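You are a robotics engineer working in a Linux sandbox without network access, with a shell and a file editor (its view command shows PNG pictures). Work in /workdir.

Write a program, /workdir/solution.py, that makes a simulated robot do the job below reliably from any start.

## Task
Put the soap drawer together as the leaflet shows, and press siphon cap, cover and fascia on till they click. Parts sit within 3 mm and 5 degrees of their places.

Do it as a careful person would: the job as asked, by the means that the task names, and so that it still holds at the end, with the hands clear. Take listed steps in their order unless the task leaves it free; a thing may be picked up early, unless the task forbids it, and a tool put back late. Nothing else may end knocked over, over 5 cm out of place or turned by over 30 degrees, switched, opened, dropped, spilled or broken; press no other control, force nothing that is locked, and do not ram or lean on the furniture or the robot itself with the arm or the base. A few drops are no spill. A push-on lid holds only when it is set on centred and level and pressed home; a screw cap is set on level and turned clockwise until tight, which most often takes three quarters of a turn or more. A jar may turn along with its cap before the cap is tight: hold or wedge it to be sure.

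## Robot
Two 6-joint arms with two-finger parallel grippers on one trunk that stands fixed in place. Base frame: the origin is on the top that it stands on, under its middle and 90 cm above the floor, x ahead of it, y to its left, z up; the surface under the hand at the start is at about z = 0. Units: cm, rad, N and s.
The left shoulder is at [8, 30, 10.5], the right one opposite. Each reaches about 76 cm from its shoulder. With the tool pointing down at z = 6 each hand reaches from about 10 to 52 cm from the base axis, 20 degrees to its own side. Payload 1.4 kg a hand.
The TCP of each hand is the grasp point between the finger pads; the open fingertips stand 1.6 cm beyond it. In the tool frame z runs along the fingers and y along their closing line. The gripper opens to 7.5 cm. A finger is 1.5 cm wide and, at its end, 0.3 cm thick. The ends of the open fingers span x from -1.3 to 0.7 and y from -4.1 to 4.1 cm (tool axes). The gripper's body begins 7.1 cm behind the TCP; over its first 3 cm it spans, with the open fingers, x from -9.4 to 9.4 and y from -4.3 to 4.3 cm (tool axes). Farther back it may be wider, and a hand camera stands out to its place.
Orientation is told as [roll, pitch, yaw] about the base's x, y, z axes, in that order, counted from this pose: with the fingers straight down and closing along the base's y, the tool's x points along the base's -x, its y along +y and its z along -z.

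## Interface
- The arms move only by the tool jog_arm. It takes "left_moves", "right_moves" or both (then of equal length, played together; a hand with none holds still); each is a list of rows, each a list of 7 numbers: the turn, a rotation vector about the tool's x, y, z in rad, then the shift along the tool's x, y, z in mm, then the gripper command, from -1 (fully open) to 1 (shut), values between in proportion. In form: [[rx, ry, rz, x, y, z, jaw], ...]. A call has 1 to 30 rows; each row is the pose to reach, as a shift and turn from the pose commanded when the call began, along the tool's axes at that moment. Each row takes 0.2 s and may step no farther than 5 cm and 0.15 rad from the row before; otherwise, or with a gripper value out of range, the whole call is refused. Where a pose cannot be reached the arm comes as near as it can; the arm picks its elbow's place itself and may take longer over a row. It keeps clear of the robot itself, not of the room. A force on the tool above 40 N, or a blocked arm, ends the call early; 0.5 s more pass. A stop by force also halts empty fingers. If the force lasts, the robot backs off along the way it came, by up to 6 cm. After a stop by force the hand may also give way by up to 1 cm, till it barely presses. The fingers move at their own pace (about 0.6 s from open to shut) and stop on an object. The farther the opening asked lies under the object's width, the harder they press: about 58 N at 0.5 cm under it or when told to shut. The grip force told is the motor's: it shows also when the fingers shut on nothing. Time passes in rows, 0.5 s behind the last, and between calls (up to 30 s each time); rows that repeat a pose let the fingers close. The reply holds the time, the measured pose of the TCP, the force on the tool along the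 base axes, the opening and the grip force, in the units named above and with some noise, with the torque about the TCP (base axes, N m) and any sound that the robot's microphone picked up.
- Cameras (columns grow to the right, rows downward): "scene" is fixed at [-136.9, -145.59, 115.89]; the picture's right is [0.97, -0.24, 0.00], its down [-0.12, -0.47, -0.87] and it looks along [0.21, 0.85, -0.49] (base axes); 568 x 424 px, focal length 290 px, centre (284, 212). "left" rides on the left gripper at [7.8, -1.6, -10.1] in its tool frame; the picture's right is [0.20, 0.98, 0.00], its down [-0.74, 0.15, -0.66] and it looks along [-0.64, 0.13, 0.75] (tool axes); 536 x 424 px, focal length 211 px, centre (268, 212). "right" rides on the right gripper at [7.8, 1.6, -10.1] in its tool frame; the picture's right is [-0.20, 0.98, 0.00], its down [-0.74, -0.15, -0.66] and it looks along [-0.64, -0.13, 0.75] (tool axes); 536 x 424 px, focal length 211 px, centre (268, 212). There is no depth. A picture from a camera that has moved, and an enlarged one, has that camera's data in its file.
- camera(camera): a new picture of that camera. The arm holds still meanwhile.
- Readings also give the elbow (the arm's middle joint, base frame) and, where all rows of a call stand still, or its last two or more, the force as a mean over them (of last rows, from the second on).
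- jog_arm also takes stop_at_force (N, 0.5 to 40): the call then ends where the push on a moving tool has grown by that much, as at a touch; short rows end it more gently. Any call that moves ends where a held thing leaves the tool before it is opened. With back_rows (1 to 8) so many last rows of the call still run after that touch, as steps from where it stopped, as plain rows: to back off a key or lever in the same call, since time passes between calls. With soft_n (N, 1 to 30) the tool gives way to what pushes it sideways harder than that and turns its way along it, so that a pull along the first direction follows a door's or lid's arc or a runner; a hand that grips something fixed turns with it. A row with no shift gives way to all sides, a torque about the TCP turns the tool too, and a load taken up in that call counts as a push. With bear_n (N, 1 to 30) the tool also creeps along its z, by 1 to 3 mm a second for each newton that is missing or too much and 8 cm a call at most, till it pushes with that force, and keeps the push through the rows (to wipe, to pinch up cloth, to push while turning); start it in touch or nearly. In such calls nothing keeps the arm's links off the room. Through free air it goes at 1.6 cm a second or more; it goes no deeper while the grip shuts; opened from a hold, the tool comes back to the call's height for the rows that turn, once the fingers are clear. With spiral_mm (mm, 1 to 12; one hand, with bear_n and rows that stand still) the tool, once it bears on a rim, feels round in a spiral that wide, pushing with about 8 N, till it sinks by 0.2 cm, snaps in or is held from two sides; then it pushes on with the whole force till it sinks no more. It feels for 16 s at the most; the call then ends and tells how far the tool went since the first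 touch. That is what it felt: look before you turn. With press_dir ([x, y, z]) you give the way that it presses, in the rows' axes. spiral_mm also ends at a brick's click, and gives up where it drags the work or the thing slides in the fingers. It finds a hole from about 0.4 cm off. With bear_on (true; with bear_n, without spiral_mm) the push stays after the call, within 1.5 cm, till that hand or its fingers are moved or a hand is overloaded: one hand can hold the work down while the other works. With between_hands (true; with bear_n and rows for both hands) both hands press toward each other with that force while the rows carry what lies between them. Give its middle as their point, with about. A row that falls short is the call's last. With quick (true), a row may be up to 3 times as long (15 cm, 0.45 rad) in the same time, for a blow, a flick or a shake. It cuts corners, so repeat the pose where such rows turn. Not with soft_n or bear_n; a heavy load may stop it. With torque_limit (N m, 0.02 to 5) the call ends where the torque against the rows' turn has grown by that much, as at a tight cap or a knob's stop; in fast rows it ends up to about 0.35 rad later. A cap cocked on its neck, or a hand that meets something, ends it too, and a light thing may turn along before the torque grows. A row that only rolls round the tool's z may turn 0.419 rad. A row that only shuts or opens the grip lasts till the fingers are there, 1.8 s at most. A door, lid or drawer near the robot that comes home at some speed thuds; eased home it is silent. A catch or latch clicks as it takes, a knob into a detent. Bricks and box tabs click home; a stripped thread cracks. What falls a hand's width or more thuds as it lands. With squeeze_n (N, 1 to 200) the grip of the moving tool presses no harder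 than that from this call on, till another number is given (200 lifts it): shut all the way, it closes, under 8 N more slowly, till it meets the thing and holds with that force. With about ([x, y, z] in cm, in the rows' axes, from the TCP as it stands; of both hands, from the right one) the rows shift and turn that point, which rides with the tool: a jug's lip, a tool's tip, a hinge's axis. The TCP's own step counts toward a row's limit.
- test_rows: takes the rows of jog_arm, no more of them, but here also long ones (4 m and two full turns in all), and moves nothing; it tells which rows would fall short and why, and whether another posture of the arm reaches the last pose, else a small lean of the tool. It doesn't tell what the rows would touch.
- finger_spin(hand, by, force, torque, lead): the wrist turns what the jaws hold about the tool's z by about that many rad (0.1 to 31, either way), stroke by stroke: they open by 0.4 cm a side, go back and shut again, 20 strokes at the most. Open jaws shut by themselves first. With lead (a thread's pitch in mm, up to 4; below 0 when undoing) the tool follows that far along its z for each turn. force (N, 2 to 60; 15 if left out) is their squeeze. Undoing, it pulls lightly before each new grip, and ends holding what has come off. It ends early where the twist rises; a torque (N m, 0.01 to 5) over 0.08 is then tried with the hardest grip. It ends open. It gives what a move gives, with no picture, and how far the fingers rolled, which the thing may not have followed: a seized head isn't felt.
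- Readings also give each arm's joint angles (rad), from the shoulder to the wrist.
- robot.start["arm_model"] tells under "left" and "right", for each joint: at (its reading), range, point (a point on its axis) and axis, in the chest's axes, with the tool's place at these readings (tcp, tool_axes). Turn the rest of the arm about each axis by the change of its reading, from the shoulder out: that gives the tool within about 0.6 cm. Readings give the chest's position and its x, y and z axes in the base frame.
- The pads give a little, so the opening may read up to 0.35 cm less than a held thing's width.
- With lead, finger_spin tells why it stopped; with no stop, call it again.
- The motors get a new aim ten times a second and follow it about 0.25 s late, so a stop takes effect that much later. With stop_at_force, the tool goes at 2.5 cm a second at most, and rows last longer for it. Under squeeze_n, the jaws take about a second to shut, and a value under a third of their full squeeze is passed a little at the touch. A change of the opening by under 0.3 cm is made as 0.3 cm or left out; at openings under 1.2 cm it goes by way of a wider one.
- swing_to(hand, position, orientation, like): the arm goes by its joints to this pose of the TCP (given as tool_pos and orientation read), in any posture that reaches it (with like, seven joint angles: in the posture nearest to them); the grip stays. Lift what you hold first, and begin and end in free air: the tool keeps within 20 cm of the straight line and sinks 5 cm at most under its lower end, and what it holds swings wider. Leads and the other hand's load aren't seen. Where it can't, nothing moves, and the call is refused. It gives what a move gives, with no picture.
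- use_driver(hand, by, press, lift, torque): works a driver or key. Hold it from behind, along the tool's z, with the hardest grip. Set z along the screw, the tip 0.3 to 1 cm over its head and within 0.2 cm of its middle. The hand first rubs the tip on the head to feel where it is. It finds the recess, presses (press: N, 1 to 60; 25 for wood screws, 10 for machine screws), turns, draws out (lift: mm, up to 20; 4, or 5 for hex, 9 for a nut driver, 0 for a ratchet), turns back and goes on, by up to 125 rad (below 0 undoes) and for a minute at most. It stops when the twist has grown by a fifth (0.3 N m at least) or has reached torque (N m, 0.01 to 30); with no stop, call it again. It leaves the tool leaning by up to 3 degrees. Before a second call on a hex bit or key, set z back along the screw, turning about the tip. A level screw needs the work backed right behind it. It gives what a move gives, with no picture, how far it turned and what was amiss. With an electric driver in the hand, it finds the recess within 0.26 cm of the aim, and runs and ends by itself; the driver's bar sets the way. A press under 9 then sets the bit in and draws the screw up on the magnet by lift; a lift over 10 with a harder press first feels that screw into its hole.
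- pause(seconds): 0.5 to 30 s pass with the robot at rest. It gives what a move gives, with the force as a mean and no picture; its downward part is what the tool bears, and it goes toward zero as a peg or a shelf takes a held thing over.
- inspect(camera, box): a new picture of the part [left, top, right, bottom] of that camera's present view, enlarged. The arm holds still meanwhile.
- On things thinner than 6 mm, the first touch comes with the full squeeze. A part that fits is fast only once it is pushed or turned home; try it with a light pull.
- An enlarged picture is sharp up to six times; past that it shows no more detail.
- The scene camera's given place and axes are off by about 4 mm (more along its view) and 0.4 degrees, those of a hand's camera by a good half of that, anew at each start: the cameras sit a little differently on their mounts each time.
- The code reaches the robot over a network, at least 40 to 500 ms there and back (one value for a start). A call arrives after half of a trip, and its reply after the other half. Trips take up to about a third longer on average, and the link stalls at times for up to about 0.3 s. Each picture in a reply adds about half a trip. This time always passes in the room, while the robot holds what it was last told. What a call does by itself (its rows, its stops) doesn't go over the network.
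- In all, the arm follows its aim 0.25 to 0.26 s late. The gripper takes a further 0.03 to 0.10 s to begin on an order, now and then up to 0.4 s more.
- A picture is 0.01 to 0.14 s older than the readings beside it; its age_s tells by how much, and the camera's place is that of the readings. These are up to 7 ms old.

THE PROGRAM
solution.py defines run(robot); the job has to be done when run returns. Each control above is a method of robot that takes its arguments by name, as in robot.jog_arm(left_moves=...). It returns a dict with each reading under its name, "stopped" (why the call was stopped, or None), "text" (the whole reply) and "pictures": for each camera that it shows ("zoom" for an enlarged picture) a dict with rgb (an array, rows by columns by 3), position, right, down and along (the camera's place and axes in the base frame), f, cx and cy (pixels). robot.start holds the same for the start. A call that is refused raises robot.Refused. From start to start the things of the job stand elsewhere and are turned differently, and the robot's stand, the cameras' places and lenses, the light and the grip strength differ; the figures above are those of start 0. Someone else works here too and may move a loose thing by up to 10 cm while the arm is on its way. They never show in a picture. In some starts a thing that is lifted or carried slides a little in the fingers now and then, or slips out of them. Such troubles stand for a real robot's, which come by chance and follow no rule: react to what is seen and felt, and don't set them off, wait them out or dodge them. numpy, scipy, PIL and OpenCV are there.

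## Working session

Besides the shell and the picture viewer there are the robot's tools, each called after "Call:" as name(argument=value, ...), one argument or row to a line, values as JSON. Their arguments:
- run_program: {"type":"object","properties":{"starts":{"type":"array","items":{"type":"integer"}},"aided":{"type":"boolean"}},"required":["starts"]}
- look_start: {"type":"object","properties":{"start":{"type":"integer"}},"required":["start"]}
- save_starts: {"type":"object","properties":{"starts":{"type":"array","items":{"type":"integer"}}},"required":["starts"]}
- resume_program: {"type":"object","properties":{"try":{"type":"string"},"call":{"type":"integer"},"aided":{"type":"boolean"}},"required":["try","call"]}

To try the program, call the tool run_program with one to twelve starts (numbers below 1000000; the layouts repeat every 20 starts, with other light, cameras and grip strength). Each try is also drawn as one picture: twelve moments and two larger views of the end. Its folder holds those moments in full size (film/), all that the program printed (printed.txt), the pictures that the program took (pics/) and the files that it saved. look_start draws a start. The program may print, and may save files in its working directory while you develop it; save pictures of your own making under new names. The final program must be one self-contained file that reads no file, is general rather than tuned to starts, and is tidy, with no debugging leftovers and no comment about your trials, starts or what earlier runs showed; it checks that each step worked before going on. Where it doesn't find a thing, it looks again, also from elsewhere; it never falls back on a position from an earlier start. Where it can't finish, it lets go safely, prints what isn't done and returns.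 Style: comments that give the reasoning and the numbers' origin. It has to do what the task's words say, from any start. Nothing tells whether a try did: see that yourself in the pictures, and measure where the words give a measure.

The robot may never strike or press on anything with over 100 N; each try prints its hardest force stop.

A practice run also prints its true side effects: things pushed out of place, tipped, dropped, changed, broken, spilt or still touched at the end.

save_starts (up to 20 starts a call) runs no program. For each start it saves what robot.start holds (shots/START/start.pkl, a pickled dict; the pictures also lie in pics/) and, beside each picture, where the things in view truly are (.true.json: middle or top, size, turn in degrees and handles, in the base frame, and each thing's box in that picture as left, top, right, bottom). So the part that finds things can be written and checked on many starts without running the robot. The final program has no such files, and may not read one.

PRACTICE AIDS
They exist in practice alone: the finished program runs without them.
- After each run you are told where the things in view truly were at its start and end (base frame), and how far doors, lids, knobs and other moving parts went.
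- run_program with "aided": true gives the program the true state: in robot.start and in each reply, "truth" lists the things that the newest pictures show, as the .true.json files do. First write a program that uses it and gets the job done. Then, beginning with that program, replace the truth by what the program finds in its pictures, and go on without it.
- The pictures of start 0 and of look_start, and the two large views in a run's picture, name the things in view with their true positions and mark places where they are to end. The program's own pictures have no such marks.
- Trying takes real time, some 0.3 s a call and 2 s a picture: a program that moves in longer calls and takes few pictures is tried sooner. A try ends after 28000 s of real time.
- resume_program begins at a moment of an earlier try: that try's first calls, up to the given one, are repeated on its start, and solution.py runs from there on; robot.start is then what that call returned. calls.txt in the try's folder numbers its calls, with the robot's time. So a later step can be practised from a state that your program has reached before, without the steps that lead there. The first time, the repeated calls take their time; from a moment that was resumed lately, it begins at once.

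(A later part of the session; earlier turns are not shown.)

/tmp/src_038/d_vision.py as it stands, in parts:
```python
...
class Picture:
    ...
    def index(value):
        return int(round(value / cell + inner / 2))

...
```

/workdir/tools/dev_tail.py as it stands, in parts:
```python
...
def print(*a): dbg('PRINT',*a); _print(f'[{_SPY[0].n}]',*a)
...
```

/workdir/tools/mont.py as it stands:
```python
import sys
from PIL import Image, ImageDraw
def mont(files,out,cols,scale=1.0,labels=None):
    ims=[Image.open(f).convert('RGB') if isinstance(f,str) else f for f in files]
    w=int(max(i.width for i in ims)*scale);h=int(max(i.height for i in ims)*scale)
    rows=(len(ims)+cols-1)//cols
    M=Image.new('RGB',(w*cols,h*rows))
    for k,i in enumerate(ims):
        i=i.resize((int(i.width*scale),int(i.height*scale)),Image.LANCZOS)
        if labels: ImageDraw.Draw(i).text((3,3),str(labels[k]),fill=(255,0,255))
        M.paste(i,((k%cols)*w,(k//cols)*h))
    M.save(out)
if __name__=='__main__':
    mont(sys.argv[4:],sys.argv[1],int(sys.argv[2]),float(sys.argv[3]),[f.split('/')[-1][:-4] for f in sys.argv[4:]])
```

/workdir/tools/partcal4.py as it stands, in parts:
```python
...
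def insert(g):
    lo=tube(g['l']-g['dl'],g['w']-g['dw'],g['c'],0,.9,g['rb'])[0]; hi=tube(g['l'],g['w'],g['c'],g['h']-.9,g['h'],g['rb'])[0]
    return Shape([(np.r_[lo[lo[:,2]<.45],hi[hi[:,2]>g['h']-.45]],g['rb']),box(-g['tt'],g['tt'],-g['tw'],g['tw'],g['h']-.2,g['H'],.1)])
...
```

View /workdir/view/ends.png

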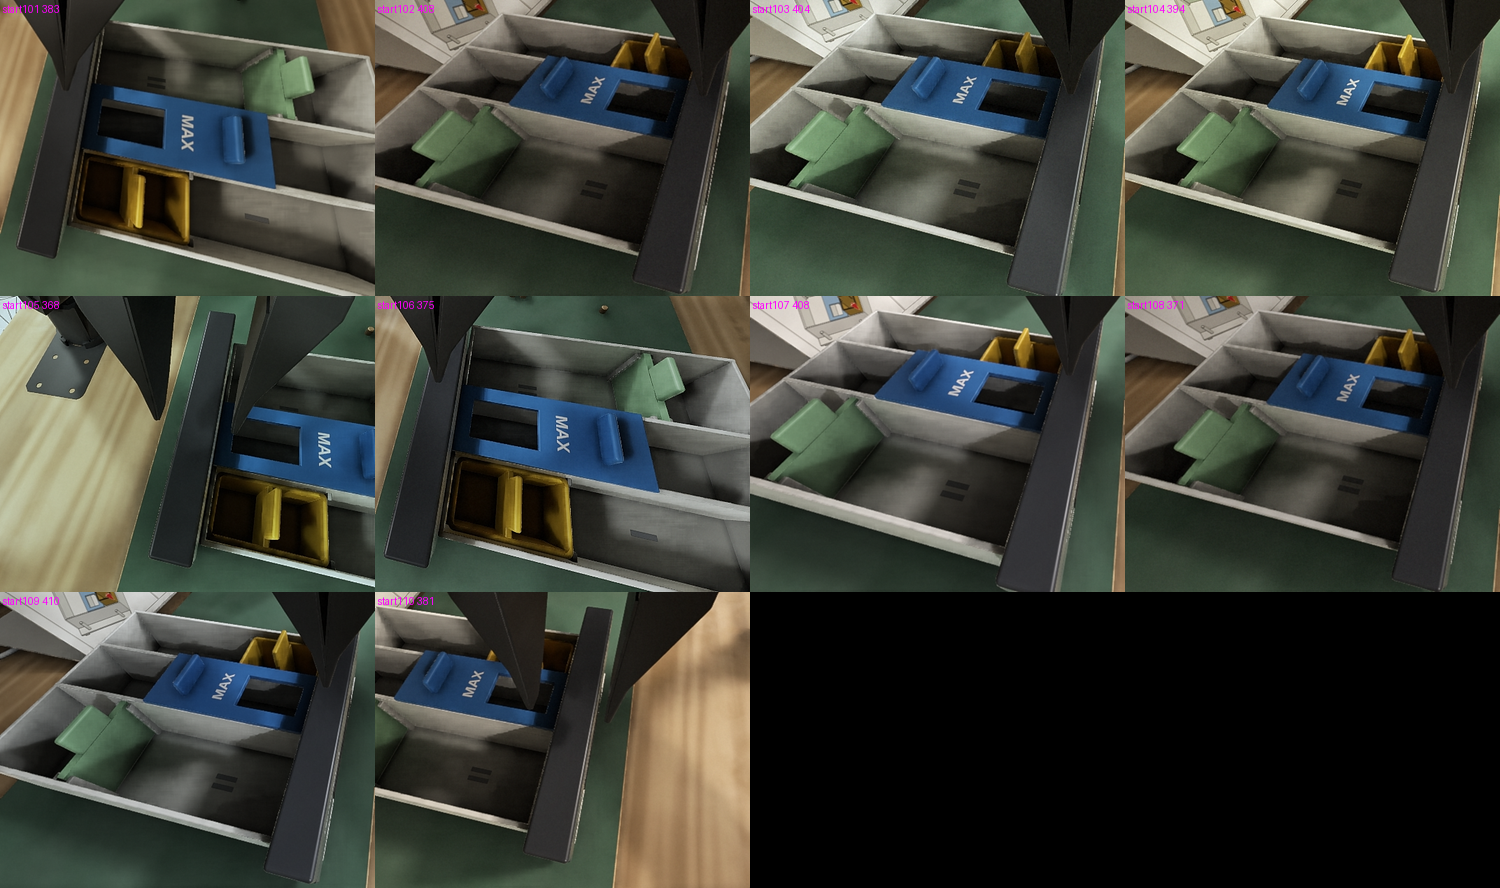

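```bash
cd /workdir && cat > /tmp/mis.py <<'E'
import sys,glob; sys.path.insert(0,'/workdir/tools')
from mont import mont
from PIL import Image
def load(f):
    im=Image.open(f).convert('RGB').rotate(180); return im.resize((536,int(536*im.height/im.width))).crop((0,0,536,424))
ims=[];names=[]
for s,first,k in((102,45,252),(104,47,125),(107,45,262),(110,46,257)):
    fs=sorted(glob.glob(f'/workdir/runs/039_start{s}/pics/*.png')); n=lambda f:int(f.split('/')[-1][:3])
    i=[n(f) for f in fs].index(k)
    for f in [next(f for f in fs if n(f)==first)]+fs[i-1:i+3]:
        ims.append(load(f)); names.append(f'{s} '+f.split('/')[-1][:-4])
mont(ims,'/workdir/view/mis.png',5,0.55,names)
# cap: last left picture before the gap in which the cover is fetched
ims=[];names=[]
for run in sorted(glob.glob('/workdir/runs/03[89]_*'),key=lambda r:int(r.split('start')[-1])):
    fs=[f for f in sorted(glob.glob(run+'/pics/*_left.png')) if n(f)>60]
    i=next(i for i in range(len(fs)-1) if n(fs[i+1])-n(fs[i])>25)
    ims.append(Image.open(fs[i]).convert('RGB').rotate(180).crop((170,170,370,370)).resize((400,400),Image.LANCZOS)); names.append(run.split('_')[-1]+' '+str(n(fs[i])))
mont(ims,'/workdir/view/caps.png',7,0.5,names)
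E
python3 /tmp/mis.py
```

```text
(no output)
```

View /workdir/view/mis.png

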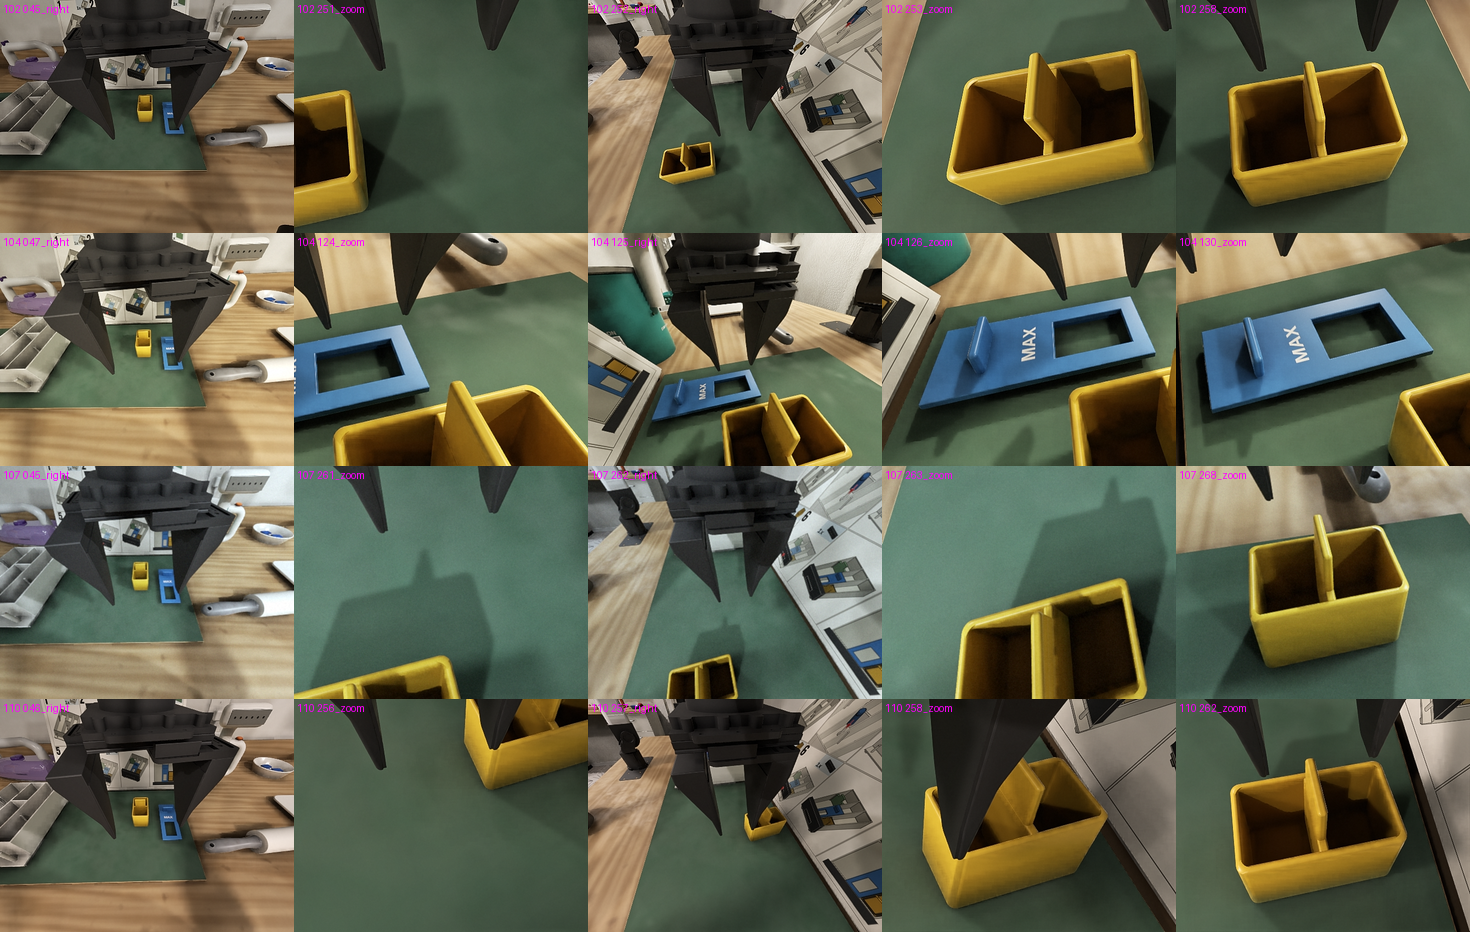

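View /workdir/view/caps.png

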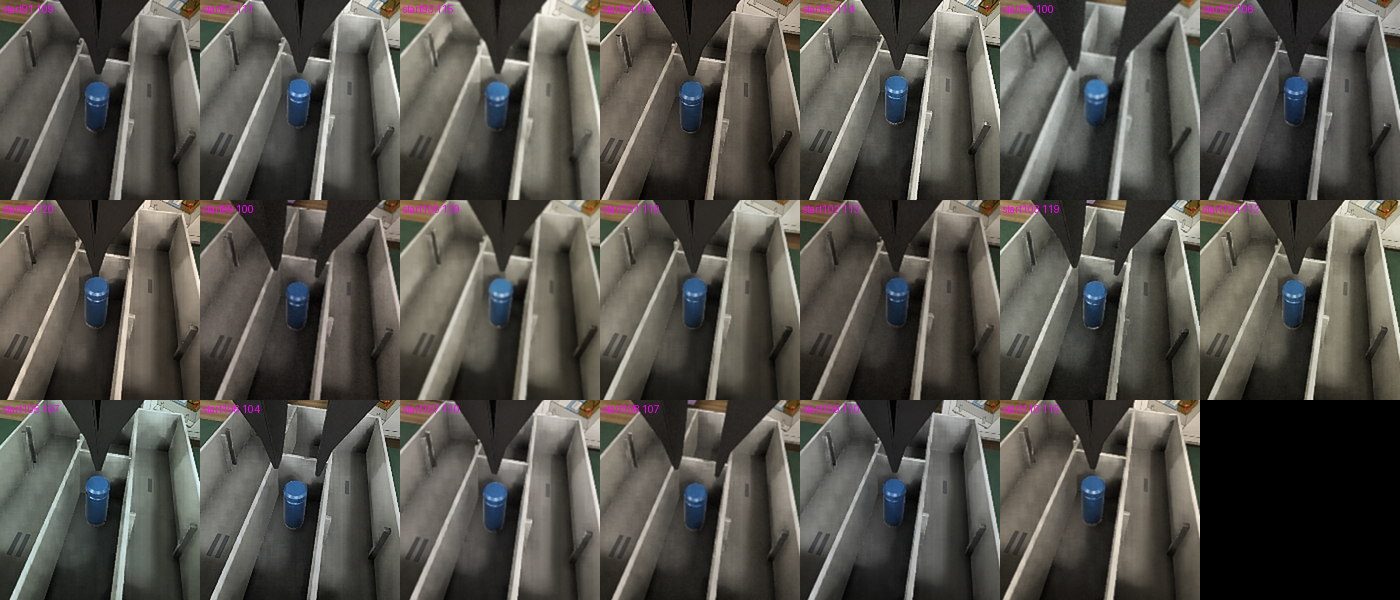

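```bash
cd /workdir && cat > /tmp/held.py <<'E'
import sys,glob; sys.path.insert(0,'/workdir/tools')
from mont import mont
from PIL import Image
n=lambda f:int(f.split('/')[-1][:3])
for b in ('038','039'):
    cols=[]
    for run in sorted(glob.glob(f'/workdir/runs/{b}_*'),key=lambda r:int(r.split('start')[-1])):
        fs=[f for f in sorted(glob.glob(run+'/pics/*_left.png')) if n(f)>60]
        groups=[[fs[0]]]
        for a,c in zip(fs,fs[1:]):
            if n(c)-n(a)>14: groups.append([])
            groups[-1].append(c)
        groups=[g for g in groups if len(g)>2]
        print(run[-12:],[(n(g[0]),len(g)) for g in groups])
        cols.append([(Image.open(g[3]).convert('RGB').rotate(180).crop((150,150,390,390)),run.split('start')[-1]+' '+str(n(g[3]))) for g in groups][:5])
    cells=[c[k] if k<len(c) else (Image.new('RGB',(240,240)),'') for k in range(5) for c in cols]
    mont([c[0] for c in cells],f'/workdir/view/held{b}.png',10,0.65,[c[1] for c in cells])
E
python3 /tmp/held.py
```

```text
/038_start91 [(71, 11), (157, 8), (214, 9), (286, 9), (337, 10)]
/038_start92 [(70, 12), (160, 10), (222, 11), (301, 9), (351, 13)]
/038_start93 [(77, 11), (165, 10), (227, 9), (355, 9)]
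/038_start94 [(70, 11), (157, 7), (211, 9), (291, 10), (367, 9)]
/038_start95 [(76, 10), (162, 6), (214, 9), (286, 9), (336, 12)]
/038_start96 [(69, 9), (146, 8), (204, 10), (279, 11), (336, 9)]
/038_start97 [(69, 10), (157, 7), (210, 12), (292, 9), (364, 9)]
/038_start98 [(69, 15), (169, 9), (229, 9), (302, 9), (351, 9)]
/038_start99 [(70, 9), (147, 10), (210, 11), (288, 9), (338, 9)]
038_start100 [(82, 14), (177, 11), (244, 11), (322, 9), (371, 10)]
039_start101 [(72, 11), (159, 8), (216, 9), (288, 10), (342, 10)]
039_start102 [(72, 12), (162, 6), (214, 9), (293, 11), (371, 9)]
039_start103 [(89, 9), (164, 8), (220, 9), (292, 10), (367, 9)]
039_start104 [(74, 10), (168, 6), (219, 12), (300, 9), (350, 11)]
039_start105 [(70, 11), (156, 8), (212, 9), (284, 9), (335, 9)]
039_start106 [(73, 9), (152, 6), (202, 11), (269, 10), (334, 10)]
039_start107 [(71, 11), (159, 10), (224, 9), (303, 12), (361, 12)]
039_start108 [(72, 10), (151, 6), (203, 9), (277, 10), (331, 10)]
039_start109 [(72, 9), (159, 10), (222, 9), (294, 11), (372, 9)]
039_start110 [(72, 13), (165, 6), (216, 10), (296, 9), (346, 10)]
```

View /workdir/view/held038.png

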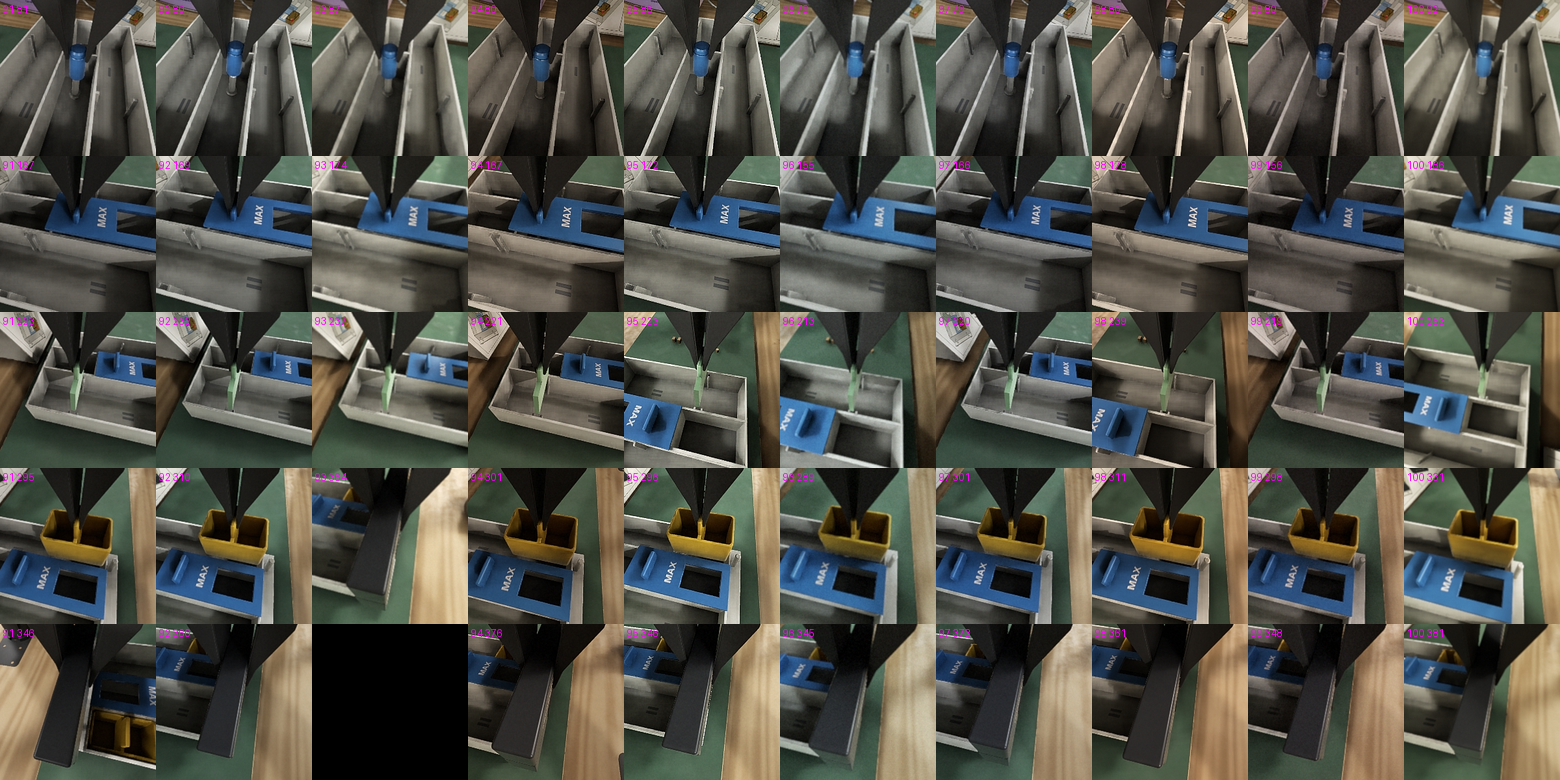

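View /workdir/view/held039.png

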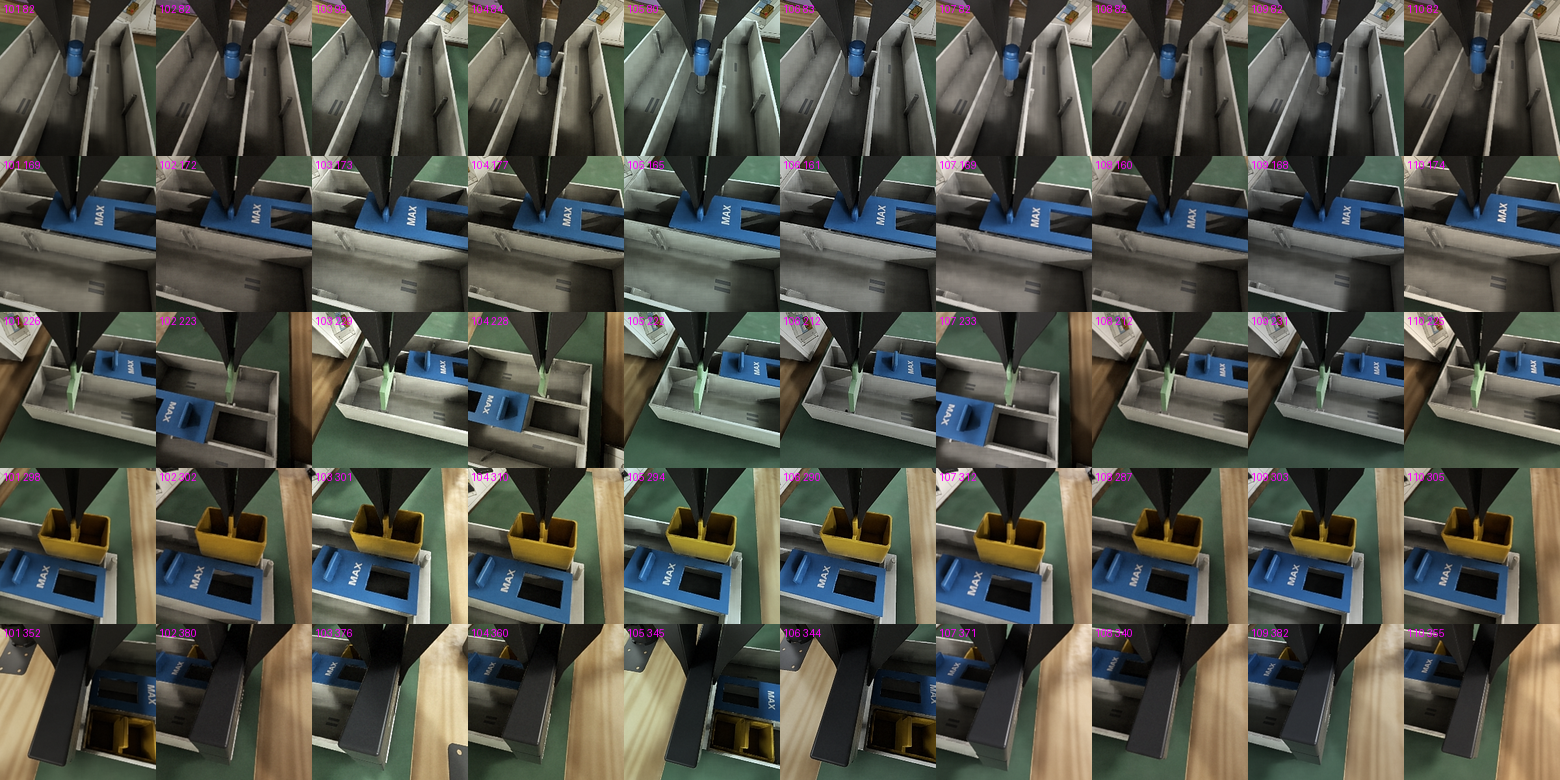

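```bash
cd /workdir && sed -n 1,440p solution.py
```

```text
"""Assemble the soap drawer: siphon cap, cover, gate, bleach insert, fascia (the leaflet's order).

The arms' readings are degrees off, and the fits leave about a millimetre of play, so nothing is
placed by dead reckoning. The outlines of known shapes are fitted to the hand cameras' pictures;
the held part and the tub are seen in the same picture, and the hand is steered by their offset.
Units: cm, rad, N. A pose is a 4 x 4 matrix.
"""
import functools
import itertools

import cv2
import numpy as np
from scipy.optimize import least_squares
from scipy.spatial import ConvexHull
from scipy.spatial.transform import Rotation

# ---------------------------------------------------------------------------------- poses

DOWN = np.diag([-1.0, 1.0, -1.0])  # the tool's axes at orientation [0, 0, 0]


def pose(shift=(0, 0, 0), turn=(0, 0, 0)):
    """Pose from a shift and a rotation vector or matrix."""
    out = np.eye(4)
    turn = np.asarray(turn, float)
    out[:3, :3] = turn if turn.ndim == 2 else cv2.Rodrigues(turn)[0]
    out[:3, 3] = shift
    return out


def inv(a):
    return pose(-a[:3, :3].T @ a[:3, 3], a[:3, :3].T)


def apply(a, points):
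    return np.asarray(points, float) @ a[:3, :3].T + a[:3, 3]


def turn_of(a):
    return Rotation.from_matrix(a[:3, :3]).as_rotvec()


def twist(a):
    """Shift and rotation vector of a pose, as six numbers."""
    return np.r_[a[:3, 3], turn_of(a)]


def yaw_of(a):
    return np.arctan2(a[1, 0] - a[0, 1], a[0, 0] + a[1, 1])


def raised(a, height):
    return pose((0, 0, height)) @ a


def unit(v):
    return v / (np.linalg.norm(v, axis=-1, keepdims=True) + 1e-12)


# ---------------------------------------------------------------------------------- shapes

def box(x0, x1, y0, y1, z0, z1, r=0.0):
    """A convex piece is its corners and the radius by which they are padded (rounded edges)."""
    return np.array(list(itertools.product((x0 + r, x1 - r), (y0 + r, y1 - r), (z0 + r, z1 - r)))), r


def drum(x, y, profile):
    """An upright round piece from (radius, height) pairs."""
    a = np.arange(32) * np.pi / 16
    return np.concatenate([np.c_[x + r * np.cos(a), y + r * np.sin(a), 0 * a + z] for r, z in profile]), 0.0


def ring(x, y, corner, z, r):
    """Corners of a level rectangle, 2x by 2y with rounded corners, for a piece that is padded by r."""
    a = np.linspace(0, np.pi / 2, 5)
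    arc = np.c_[x - corner + (corner - r) * np.cos(a), y - corner + (corner - r) * np.sin(a)]
    return np.array([(*(p * s), z) for s in itertools.product((1, -1), repeat=2) for p in arc])


class Shape:
    """A union of convex pieces."""

    def __init__(self, pieces):
        self.pieces = pieces
        planes = [np.unique(ConvexHull(v).equations.round(6), axis=0) - (0, 0, 0, r) for v, r in pieces]
        self.first = np.cumsum([0] + [len(p) for p in planes[:-1]])
        self.planes = np.concatenate(planes)
        self.low = np.min([v.min(0) - r for v, r in pieces], axis=0)
        self.high = np.max([v.max(0) + r for v, r in pieces], axis=0)
        self.middle = (self.low + self.high) / 2
        self.corners = np.array(list(itertools.product(*zip(self.low, self.high))))

    def gap(self, points):
        """The least distance of the points (own frame) from the shape, erring low; below 0 inside."""
        return np.maximum.reduceat(points @ self.planes[:, :3].T + self.planes[:, 3], self.first, axis=1).min()

    def skin(self):
        """Points along the pieces' edges and diagonals, about 0.7 cm apart."""
        edges = np.concatenate([v[ConvexHull(v).simplices[:, [0, 1, 1, 2, 2, 0]].reshape(-1, 2)] for v, _ in self.pieces])
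        points = np.concatenate([np.linspace(a, b, int(np.linalg.norm(b - a) / 0.7) + 2) for a, b in edges])
        return points[np.unique((points / 0.35).round(), axis=0, return_index=True)[1]]

    def entry(self, seen, rays, grow=0.0):
        """How far each ray of a camera goes till it enters each piece; seen: pose in that camera."""
        normals = self.planes[:, :3] @ seen[:3, :3].T
        slope = rays @ normals.T + 1e-12
        far = (normals @ seen[:3, 3] - self.planes[:, 3] + grow) / slope
        enter = np.maximum.reduceat(np.where(slope < 0, far, -np.inf), self.first, axis=1)
        leave = np.minimum.reduceat(np.where(slope > 0, far, np.inf), self.first, axis=1)
        return np.where((enter < leave) & (leave > 0), enter, np.inf)

    def creases(self):
        """For each piece, its sharp edges: both ends, and the normals of the two faces."""
        out = []
        for v, _ in self.pieces:
            hull = ConvexHull(v)
            normals = hull.equations[:, :3]
            out.append(np.array([(*v[np.delete(hull.simplices[i], k)], normals[i], normals[j])
                                 for (i, k), j in np.ndenumerate(hull.neighbors)
                                 if i < j and normals[i] @ normals[j] < 0.5]).reshape(-1, 4, 3))
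        return out

    def outline(self, seen, picture, others=(), inner=False, creased=False):
        """Visible edge points (camera frame), their outward normals in the picture, and which are creases.

        others: (shape, pose in the camera) of what may hide it. inner: also edges that stand before
        other pieces of the same shape. creased: also edges between two faces that are both in view.
        """
        edges = []  # ends, normal of the plane through the camera, piece, whether a crease
        for k, (corners, r) in enumerate(self.pieces):
            v = apply(seen, corners)
            if v[:, 2].min() < 0.5:
                continue
            a = v[cv2.convexHull((v[:, :2] / v[:, 2:]).astype(np.float32), returnPoints=False)[:, 0]]
            b = np.roll(a, -1, axis=0)
            side = unit(np.cross(a, b))
            side *= -np.sign(side @ v.mean(0))[:, None]
            edges.append(np.c_[a + r * side, b + r * side, side, np.tile((k, 0), (len(a), 1))])
            if creased:
                ends, faces = apply(seen, self.creases[k][:, :2]), self.creases[k][:, 2:] @ seen[:3, :3].T
                a, b = (ends + r * unit(faces.sum(1, keepdims=True))).transpose(1, 0, 2)
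                shown = (np.einsum("ijk,ik->ij", faces, unit(a)) < -0.02).all(1)
                edges.append(np.c_[a, b, unit(np.cross(a, b)), np.tile((k, 1), (len(a), 1))][shown])
        edges = np.concatenate(edges) if edges else np.zeros((0, 11))
        # One point every 4 pixels or so.
        marks = np.r_[0, np.cumsum(np.linalg.norm(np.cross(unit(edges[:, :3]), unit(edges[:, 3:6])), axis=1))] * picture.f / 4
        along = np.arange(0.5, marks[-1])
        index = np.searchsorted(marks, along) - 1
        edges = edges[index]
        points = edges[:, :3] + ((along - marks[index]) / np.diff(marks)[index])[:, None] * (edges[:, 3:6] - edges[:, :3])
        keep = picture.holds(points, 5)
        points, outward, owner, crease = points[keep], edges[keep, 6:9], edges[keep, 9].astype(int), edges[keep, 10] > 0
        far = np.linalg.norm(points, axis=1)
        # A ray just beside a real edge runs on freely; at a seam it meets the next piece at once.
        own = self.entry(seen, unit(points + 0.08 * outward * ~crease[:, None]))
        own[np.arange(len(owner)), owner] = np.inf
        keep = own.min(1, initial=np.inf) > np.where(crease | inner, far + 0.4, 1e6)
        for shape, at in others:
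            keep &= shape.entry(at, unit(points), 0.1).min(1, initial=np.inf) > far - 0.15
        return points[keep], unit(outward[keep, :2]), crease[keep]

    def mask(self, seen, picture):
        out = np.zeros(picture.rgb.shape[:2], np.uint8)
        for corners, _ in self.pieces:
            v = apply(seen, corners)
            if v[:, 2].min() > 0.5:
                hull = cv2.convexHull(np.clip(picture.project(v) * 4, -3e4, 3e4).astype(np.int32))
                cv2.fillConvexPoly(out, hull, 1, shift=2)
        return out > 0


@functools.lru_cache
def fingers(opening, whole=True):
    """The gripper in its tool frame, as measured from its outline; whole=False: the tips only."""
    cuts = [(1.6, -0.42, 0.7, 0.28), (-1.05, -2.66, 0.69, 0.75), (-6.9, -5.9, 1.15, 2.7)]  # z, x from, x to, thickness
    pieces = [(np.array([(x, side * (opening / 2 + y), z) for z, x0, x1, thick in cuts[k:k + 2]
                         for x in (x0, x1) for y in (0, thick)]), 0.0)
              for side in (1, -1) for k in range(1 + whole)]
    return Shape(pieces + [box(-6.0, 1.5, -7.0, 7.0, -9.0, -6.9)] * whole)


# ---------------------------------------------------------------------------------- the kit
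# Sizes were measured by fitting these shapes to enlarged pictures from several sides. Each thing's
# frame lies under its middle, on what it stands on; x runs from the drawer's front to its back.

BOARD = 0.9  # height of the project board's top
RIM = 6.4  # the tub's rim and its floor, over the board
FLOOR = 1.3


class Thing:
    """place: its frame in the tub's when it is home; edge: the height over that at which it meets its guides.

    entry: the height at which it first comes close to the tub, if that is sooner.
    grip: where the middle of the fingertips' end belongs; width: what the fingers hold there.
    button: where a part that clicks is pressed. slab: it is mostly seen edge on, where a shaded face
    may hide its true outline, so the edges between its faces count too.
    """

    def __init__(self, name, colour, pieces, place=(0, 0, 0), edge=0.0, entry=None, grip=(0, 0, 0), width=0.0, button=None, slab=False):
        self.name, self.colour, self.shape, self.slab = name, colour, Shape(pieces), slab
        self.place, self.edge, self.entry = pose(place), edge, entry or edge
        self.grip, self.width, self.button = np.array(grip), width, button
        self.depth = self.shape.high[2] - grip[2]  # of the grip
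        self.alone = [(self, np.eye(4))]


def peg(x, y, top):
    return drum(x, y, [(0.41, FLOOR), (0.41, top - 0.15), (0.26, top)])


TUB = Thing("tub", "white", [
    box(-11.2, 11.14, -7.5, 7.5, 0.9, FLOOR, 0.12),  # floor and front ledge
    *(box(-8.81, 11.14, y - 0.15, y + 0.15, 0.9, RIM, 0.12) for y in (-7.35, -2.85, 1.45, 7.35)),
    *(box(x - 0.15, x + 0.15, -7.5, 7.5, 0.9, RIM, 0.12) for x in (-8.66, 10.99)),
    box(2.87, 3.17, -2.85, 1.45, 0.9, RIM, 0.12),  # back wall of the softener cell
    peg(0.5, -0.7, 4.8), peg(-10.04, 5.0, 4.9), peg(-10.04, -5.0, 4.9)])  # siphon tube, fascia pins
CAP = Thing("siphon cap", "blue", [drum(0, 0, [(0.8, 0), (0.85, 0.05), (0.85, 3.73), (0.74, 3.9)])],
            place=(0.5, -0.7, 1.5), edge=3.3, grip=(0, 0, 2.7), width=1.7, button=(0, 0, 3.9))
COVER = Thing("softener cover", "blue", [
    box(-6, -5, -2.3, 2.3, 0.6, 0.9), box(-0.6, 6, -2.3, 2.3, 0.6, 0.9),  # the plate around its window
    box(-6, 6, 1.3, 2.3, 0.6, 0.9), box(-6, 6, -2.3, -1.3, 0.6, 0.9),
    box(-5.6, 5.6, 1.5, 1.9, 0, 0.7), box(-5.6, 5.6, -1.9, -1.5, 0, 0.7),  # rails
    box(3.15, 3.65, -1.4, 1.4, 0.7, 2.6, 0.15)],  # tab
    place=(-2.82, -0.7, RIM - 0.6), edge=0.6, grip=(3.4, 0, 1.2), width=0.5, button=(0.6, 0, 0.9))
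GATE = Thing("liquid gate", "mint", [
    (np.r_[box(-0.25, 0.25, -2.7, 2.7, 0.15, 4.8)[0], box(-0.16, 0.16, -2.61, 2.61, 0, 1)[0]], 0.0),
    box(-0.25, 0.25, -1.28, 1.28, 4.6, 6.75, 0.15)],
    place=(5.12, 4.4, FLOOR), edge=5.1, grip=(0, 0, 5.3), width=0.5, slab=True)
INSERT = Thing("bleach insert", "yellow", [
    (np.r_[ring(3.41, 1.91, 0.38, 0.125, 0.125), ring(3.5, 2.0, 0.38, 4.25, 0.125)], 0.125),
    box(-0.2, 0.2, -1.37, 1.37, 4.2, 6.55, 0.1)],
    place=(-4.9, -5.1, FLOOR), edge=5.1, grip=(0, 0, 5.1), width=0.4)
FASCIA = Thing("drawer fascia", "black", [box(-1.1, 1.1, -8.5, 8.5, 0, 7.4, 0.3)],
               place=(-10.04, 0, FLOOR), edge=3.6, entry=5.1, grip=(0, 0, 4.0), width=2.2, button=(0, 0, 7.4), slab=True)
PARTS = (CAP, COVER, GATE, INSERT, FASCIA)


# ---------------------------------------------------------------------------------- pictures

def ramp(value, low, high):
    return np.clip((value - low) / (high - low), 0, 1)


def balance(data):
    """Gains that give the green board one colour, whatever the light and the camera; None if it isn't in view."""
    picture = Picture(data)
    board = picture.rgb[picture.cue("green") > 0.7]
    return (62, 80, 64) / np.median(board, axis=0) if len(board) > 8000 else None


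class Picture:
    def __init__(self, data, gains=None):
        self.rgb = cv2.GaussianBlur(np.float32(data["rgb"] * (1 if gains is None else gains)), (0, 0), 0.7)
        self.f = data["f"]
        self.centre = np.array([data["cx"], data["cy"]]) - 0.5  # pixel indices name pixel centres
        self.size = np.array(self.rgb.shape[1::-1])
        self.cues = {}

    def project(self, points):
        return self.centre + self.f * points[..., :2] / np.maximum(points[..., 2:], 1e-3)

    def ray(self, pixel):
        return unit(np.r_[(np.asarray(pixel) - self.centre) / self.f, 1])

    def holds(self, points, margin=0):
        at = self.project(points)
        return ((at > margin) & (at < self.size - 1 - margin)).all(-1)

    def cue(self, colour):
        """From 0 to 1: how well each pixel has that colour. Ratios of channels hardly change with the light."""
        if colour not in self.cues:
            r, g, b = np.log(cv2.GaussianBlur(self.rgb, (0, 0), 0.8) + 8).transpose(2, 0, 1)
            green = np.minimum(g - r, g - b + 0.06)
            if colour == "blue":
                out = ramp(b - r, 0.35, 0.75) * ramp(b - g, 0.0, 0.2)
            elif colour == "yellow":
                out = ramp(g - b, 0.4, 0.85) * ramp(r - g, -0.12, 0.0)
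            elif colour == "green":
                out = ramp(green, 0.05, 0.15) * ramp(b - g, 0.1, 0.0)
            elif colour == "mint":  # the board's hue, but about twice as bright
                out = ramp(green, 0.03, 0.12) * ramp(b - g, 0.1, 0.0) * (0.4 + 0.6 * ramp(g, 4.5, 5.15))
            else:  # black
                out = ramp(g - (r + b) / 2, 0.16, 0.06) * ramp(r - b, 0.3, 0.15) * ramp(g, 5.1, 4.6) * ramp(b - r, 0.6, 0.4)
            self.cues[colour] = out.astype(np.float32)
        return self.cues[colour]

    def edges(self, at, normals, crease, reach, colour, strict):
        """Along each normal, the three clearest edges of a thing of that colour: how far off, and how clear."""
        steps = np.arange(-reach - 2, reach + 2.01, 0.5)
        line = at[:, None] + steps[None, :, None] * normals[:, None]
        across = normals[:, None, ::-1] * (1, -1)

        def sample(image):
            return sum(cv2.remap(image, (line + k * across).astype(np.float32), None, cv2.INTER_CUBIC,
                                 borderMode=cv2.BORDER_REPLICATE) for k in (-1.5, 0, 1.5)) / 3

        rgb = sample(self.rgb)
        drop = rgb[:, 3:-5] - rgb[:, 5:-3]
        if colour == "white":  # the rim is brighter than what lies behind it
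            sharp = drop.mean(2)
            clear = ramp(sharp, 1.5, 12)
        else:
            sharp = np.linalg.norm(drop, axis=2)
            cue = sample(self.cue(colour))
            inside, outside = cue[:, :-8], cue[:, 8:]
            likely = np.where(crease[:, None], 0.7 * ramp(np.maximum(inside, outside), 0.5, 0.9), ramp(inside - outside, 0.03, 0.35))
            clear = likely * ramp(sharp, 1.5, 8)
            if not strict:  # a face loses its colour in deep shade or where it mirrors other things
                clear = np.maximum(clear, 0.45 * ramp(sharp, 5, 20))
        before, here, after = sharp[:, :-2], sharp[:, 1:-1], sharp[:, 2:]
        clear = clear[:, 1:-1] * ((here > before) & (here >= after))
        peak = steps[5:-5] + np.clip((before - after) / (4 * np.minimum(before - 2 * here + after, -1e-6)), -0.3, 0.3)
        best = np.argsort(-clear * np.abs(here) ** 0.3, axis=1)[:, :3]
        return np.take_along_axis(peak, best, 1), np.take_along_axis(clear, best, 1)


def fit(pictures, members, seen, spread, slack, others=(), about=None, strict=False):
    """Fit the edges of a rigid group, [(thing, its pose in the group)], to pictures from one camera pose.

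    seen: first guess of the group's pose in the camera, good to about slack cm. It is believed within
    spread, six deviations along and about the group's axes, at about or at its middle. strict: edges of
    another colour don't count at all, as needed where several guesses compete close beside the tub's rims.
    Returns the pose, the share of the edges that are met in the picture, and the number of such points.
    """
    shape = members[0][0].shape
    middle = pose(shape.middle if about is None else about)
    prior = now = seen @ middle
    belief = 1 / np.square(spread)
    scatter = np.minimum(spread, slack / 2 / np.repeat([1, np.linalg.norm(shape.high - shape.middle)], 3))
    dice = np.random.default_rng(0)
    for level, tries in ((1.0, 60), (0.4, 30), (0.15, 8), (0.0, 1), (0.0, 1)):
        found = []
        placed = {thing: now @ inv(middle) @ at for thing, at in members}
        for picture, thing in itertools.product(pictures, placed):
            hiding = [*others, *((other.shape, at) for other, at in placed.items() if other is not thing)]
            points, normals, crease = thing.shape.outline(placed[thing], picture, hiding, thing is TUB, thing.slab)
            if len(points):
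                reach = np.ceil(np.clip(level * slack * picture.f / np.median(points[:, 2]), 2.5, 50))
                slope = picture.f * np.c_[normals, -(points[:, :2] * normals).sum(1) / points[:, 2]] / points[:, 2:] @ now[:3, :3]
                found.append(np.c_[slope, np.cross(apply(inv(now), points), slope), np.full(len(points), reach),
                                   np.hstack(picture.edges(picture.project(points), normals, crease, reach, thing.colour, strict))])
        if not found:
            return seen, 0.0, 0
        slope, reach, offsets, clear = np.split(np.concatenate(found), [6, 7, 10], axis=1)
        pull = twist(inv(now) @ prior)
        # Edges run close beside each other, so several starts settle side by side and the best is kept.
        steps = level * scatter * dice.normal(size=(tries, 6)) * (np.arange(tries) > 1)[:, None]
        tolerance = np.where(np.arange(tries) % 10, 0.1, 0.3)[:, None, None] * reach
        for narrow in (1, 1, 0.8, 0.6, 0.45, 0.3, 0.2):
            miss = offsets - (steps @ slope.T)[..., None]
            like = clear / (1 + (miss / np.maximum(narrow * tolerance, 0.7)) ** 2)
            # Neighbouring points err alike, so each counts as good to only 1.5 pixels.
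            weight, aim = like.max(2) / 1.5 ** 2, offsets[np.arange(len(slope)), like.argmax(2)]
            steps = np.linalg.solve(weight[:, None] * slope.T @ slope + np.diag(belief),
                                    (weight * aim @ slope + belief * pull)[..., None])[..., 0]
        miss = offsets - (steps @ slope.T)[..., None]
        best = np.argmax((clear / (1 + (miss / 1.5) ** 2)).max(2).sum(1) - (belief * (steps - pull) ** 2).sum(1))
        now = now @ pose(steps[best, :3], steps[best, 3:])
    # A shape that has slid along its long edges still lies on most of them, so the share is taken for
    # the direction in the picture that is held worst.
    near = np.maximum(1.2, 0.035 * np.linalg.norm(slope[:, :3], axis=1, keepdims=True))  # the shapes are good to 0.35 mm
    hit = ((np.abs(miss[best]) < near) & (clear > 0.2)).any(1)
    hold = unit((slope[:, :3] @ now[:3, :3].T)[:, :2])
    share = np.linalg.eigvals(np.linalg.solve(hold.T @ hold + np.eye(2), hold[hit].T @ hold[hit])).real.min()
    return now @ inv(middle), share, int(hit.sum())


def merit(found):
    """Of a fit's result: the more, the better."""
    return found[1] * found[2]


def upright(at):
    return pose((at[0, 3], at[1, 3], BOARD), (0, 0, yaw_of(at)))


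def tub_guesses(picture, eye, tilts):
    """Likely poses of the tub in the camera: the pattern of its rims, matched in the rims' plane."""
    cell, cells, inner = 0.3, 200, 88
    pattern = np.zeros((4, inner, inner), np.float32)  # brightness falls toward +y, -y, +x, -x

    def index(value):
        return int(round(value / cell + inner / 2))

    for k, y in ((0, 7.5), (0, 1.6), (0, -2.7), (0, -7.2), (1, 7.2), (1, 1.3), (1, -3.0), (1, -7.5)):
        pattern[k, index(-8.8):index(11.1), index(y)] = 1
    for k, x, y0, y1 in ((2, 11.1, -7.5, 7.5), (2, -8.5, -7.5, 7.5), (2, 3.2, -2.7, 1.3), (3, 10.8, -7.5, 7.5), (3, 2.9, -2.7, 1.3)):
        pattern[k, index(x), index(y0):index(y1)] = 1
    grey = np.log(picture.rgb.min(2) + 20)
    lens = np.array([[picture.f, 0, picture.centre[0]], [0, picture.f, picture.centre[1]], [0, 0, 1]])
    grid = np.array([[cell, 0, -cells * cell / 2], [0, cell, -cells * cell / 2], [0, 0, 1]])
    ahead = eye[:2, 3] + 16 * unit(eye[:2, 2])  # the middle of what the camera sees of the board
    guesses = []
    for a, b, yaw in itertools.product(tilts, tilts, np.radians(np.arange(-51, 52, 3))):
        plane = inv(pose(eye[:3, 3], pose(turn=(a, b, 0))[:3, :3] @ eye[:3, :3])) @ pose((*ahead, BOARD + RIM), (0, 0, yaw))
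        flat = cv2.warpPerspective(grey, lens @ plane[:3, [1, 0, 3]] @ grid, (cells, cells),
                                   flags=cv2.INTER_LINEAR | cv2.WARP_INVERSE_MAP, borderMode=cv2.BORDER_REPLICATE)
        dx, dy = np.gradient(flat)
        match = sum(cv2.matchTemplate(cv2.dilate(np.clip(slope, 0, 0.12), np.ones((1, 3) if k < 2 else (3, 1))),
                                      pattern[k], cv2.TM_CCORR) for k, slope in enumerate((-dy, dy, -dx, dx)))
        best = np.array(np.unravel_index(match.argmax(), match.shape))
        guesses.append((match.max(), plane @ pose((*((best + (inner - cells) / 2) * cell), -RIM))))
    return [seen for _, seen in sorted(guesses, key=lambda g: -g[0])[:4]]


def part_guesses(picture, eye, part, others):
    """Likely poses of a part in the camera: its silhouette, laid over each patch of its colour."""
    shape = part.shape
    free = ~cv2.dilate(np.uint8(np.any([s.mask(at, picture) for s, at in others], axis=0)), np.ones((5, 5))).astype(bool)
    patches = cv2.morphologyEx(np.uint8((picture.cue(part.colour) > 0.7) & free), cv2.MORPH_OPEN, np.ones((2, 2)))
    count, labels, stats, centres = cv2.connectedComponentsWithStats(cv2.dilate(patches, np.ones((3, 3))))

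    def on_board(pixel):
        ray = eye[:3, :3] @ picture.ray(pixel)
        return eye[:2, 3] + ray[:2] * (BOARD + shape.middle[2] - eye[2, 3]) / min(ray[2], -0.05)

    guesses = []
    for k in range(1, count):
        aim = on_board(centres[k])
        if stats[k, 4] < 60 or not 12 < aim[0] < 52 or np.linalg.norm(aim - eye[:2, 3]) > 36:
            continue
        patch = (labels == k) & (patches > 0)
        for yaw in [0] if part is CAP else np.radians(np.arange(-81, 91, 9)):
            at = pose((*aim, BOARD), (0, 0, yaw))
            for _ in range(4):
                seen = inv(eye) @ at
                mask = shape.mask(seen, picture) & free
                moments = cv2.moments(np.uint8(mask), True)
                if not 0.3 < moments["m00"] / stats[k, 4] < 5:
                    break
                at[:2, 3] += aim - on_board(np.array([moments["m10"], moments["m01"]]) / moments["m00"])
            else:
                guesses.append(((mask & patch).sum() / (mask | patch).sum(), seen))
    return [seen for overlap, seen in sorted(guesses, key=lambda g: -g[0])[:4] if overlap > 0.35]


# ---------------------------------------------------------------------------------- the arms
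```

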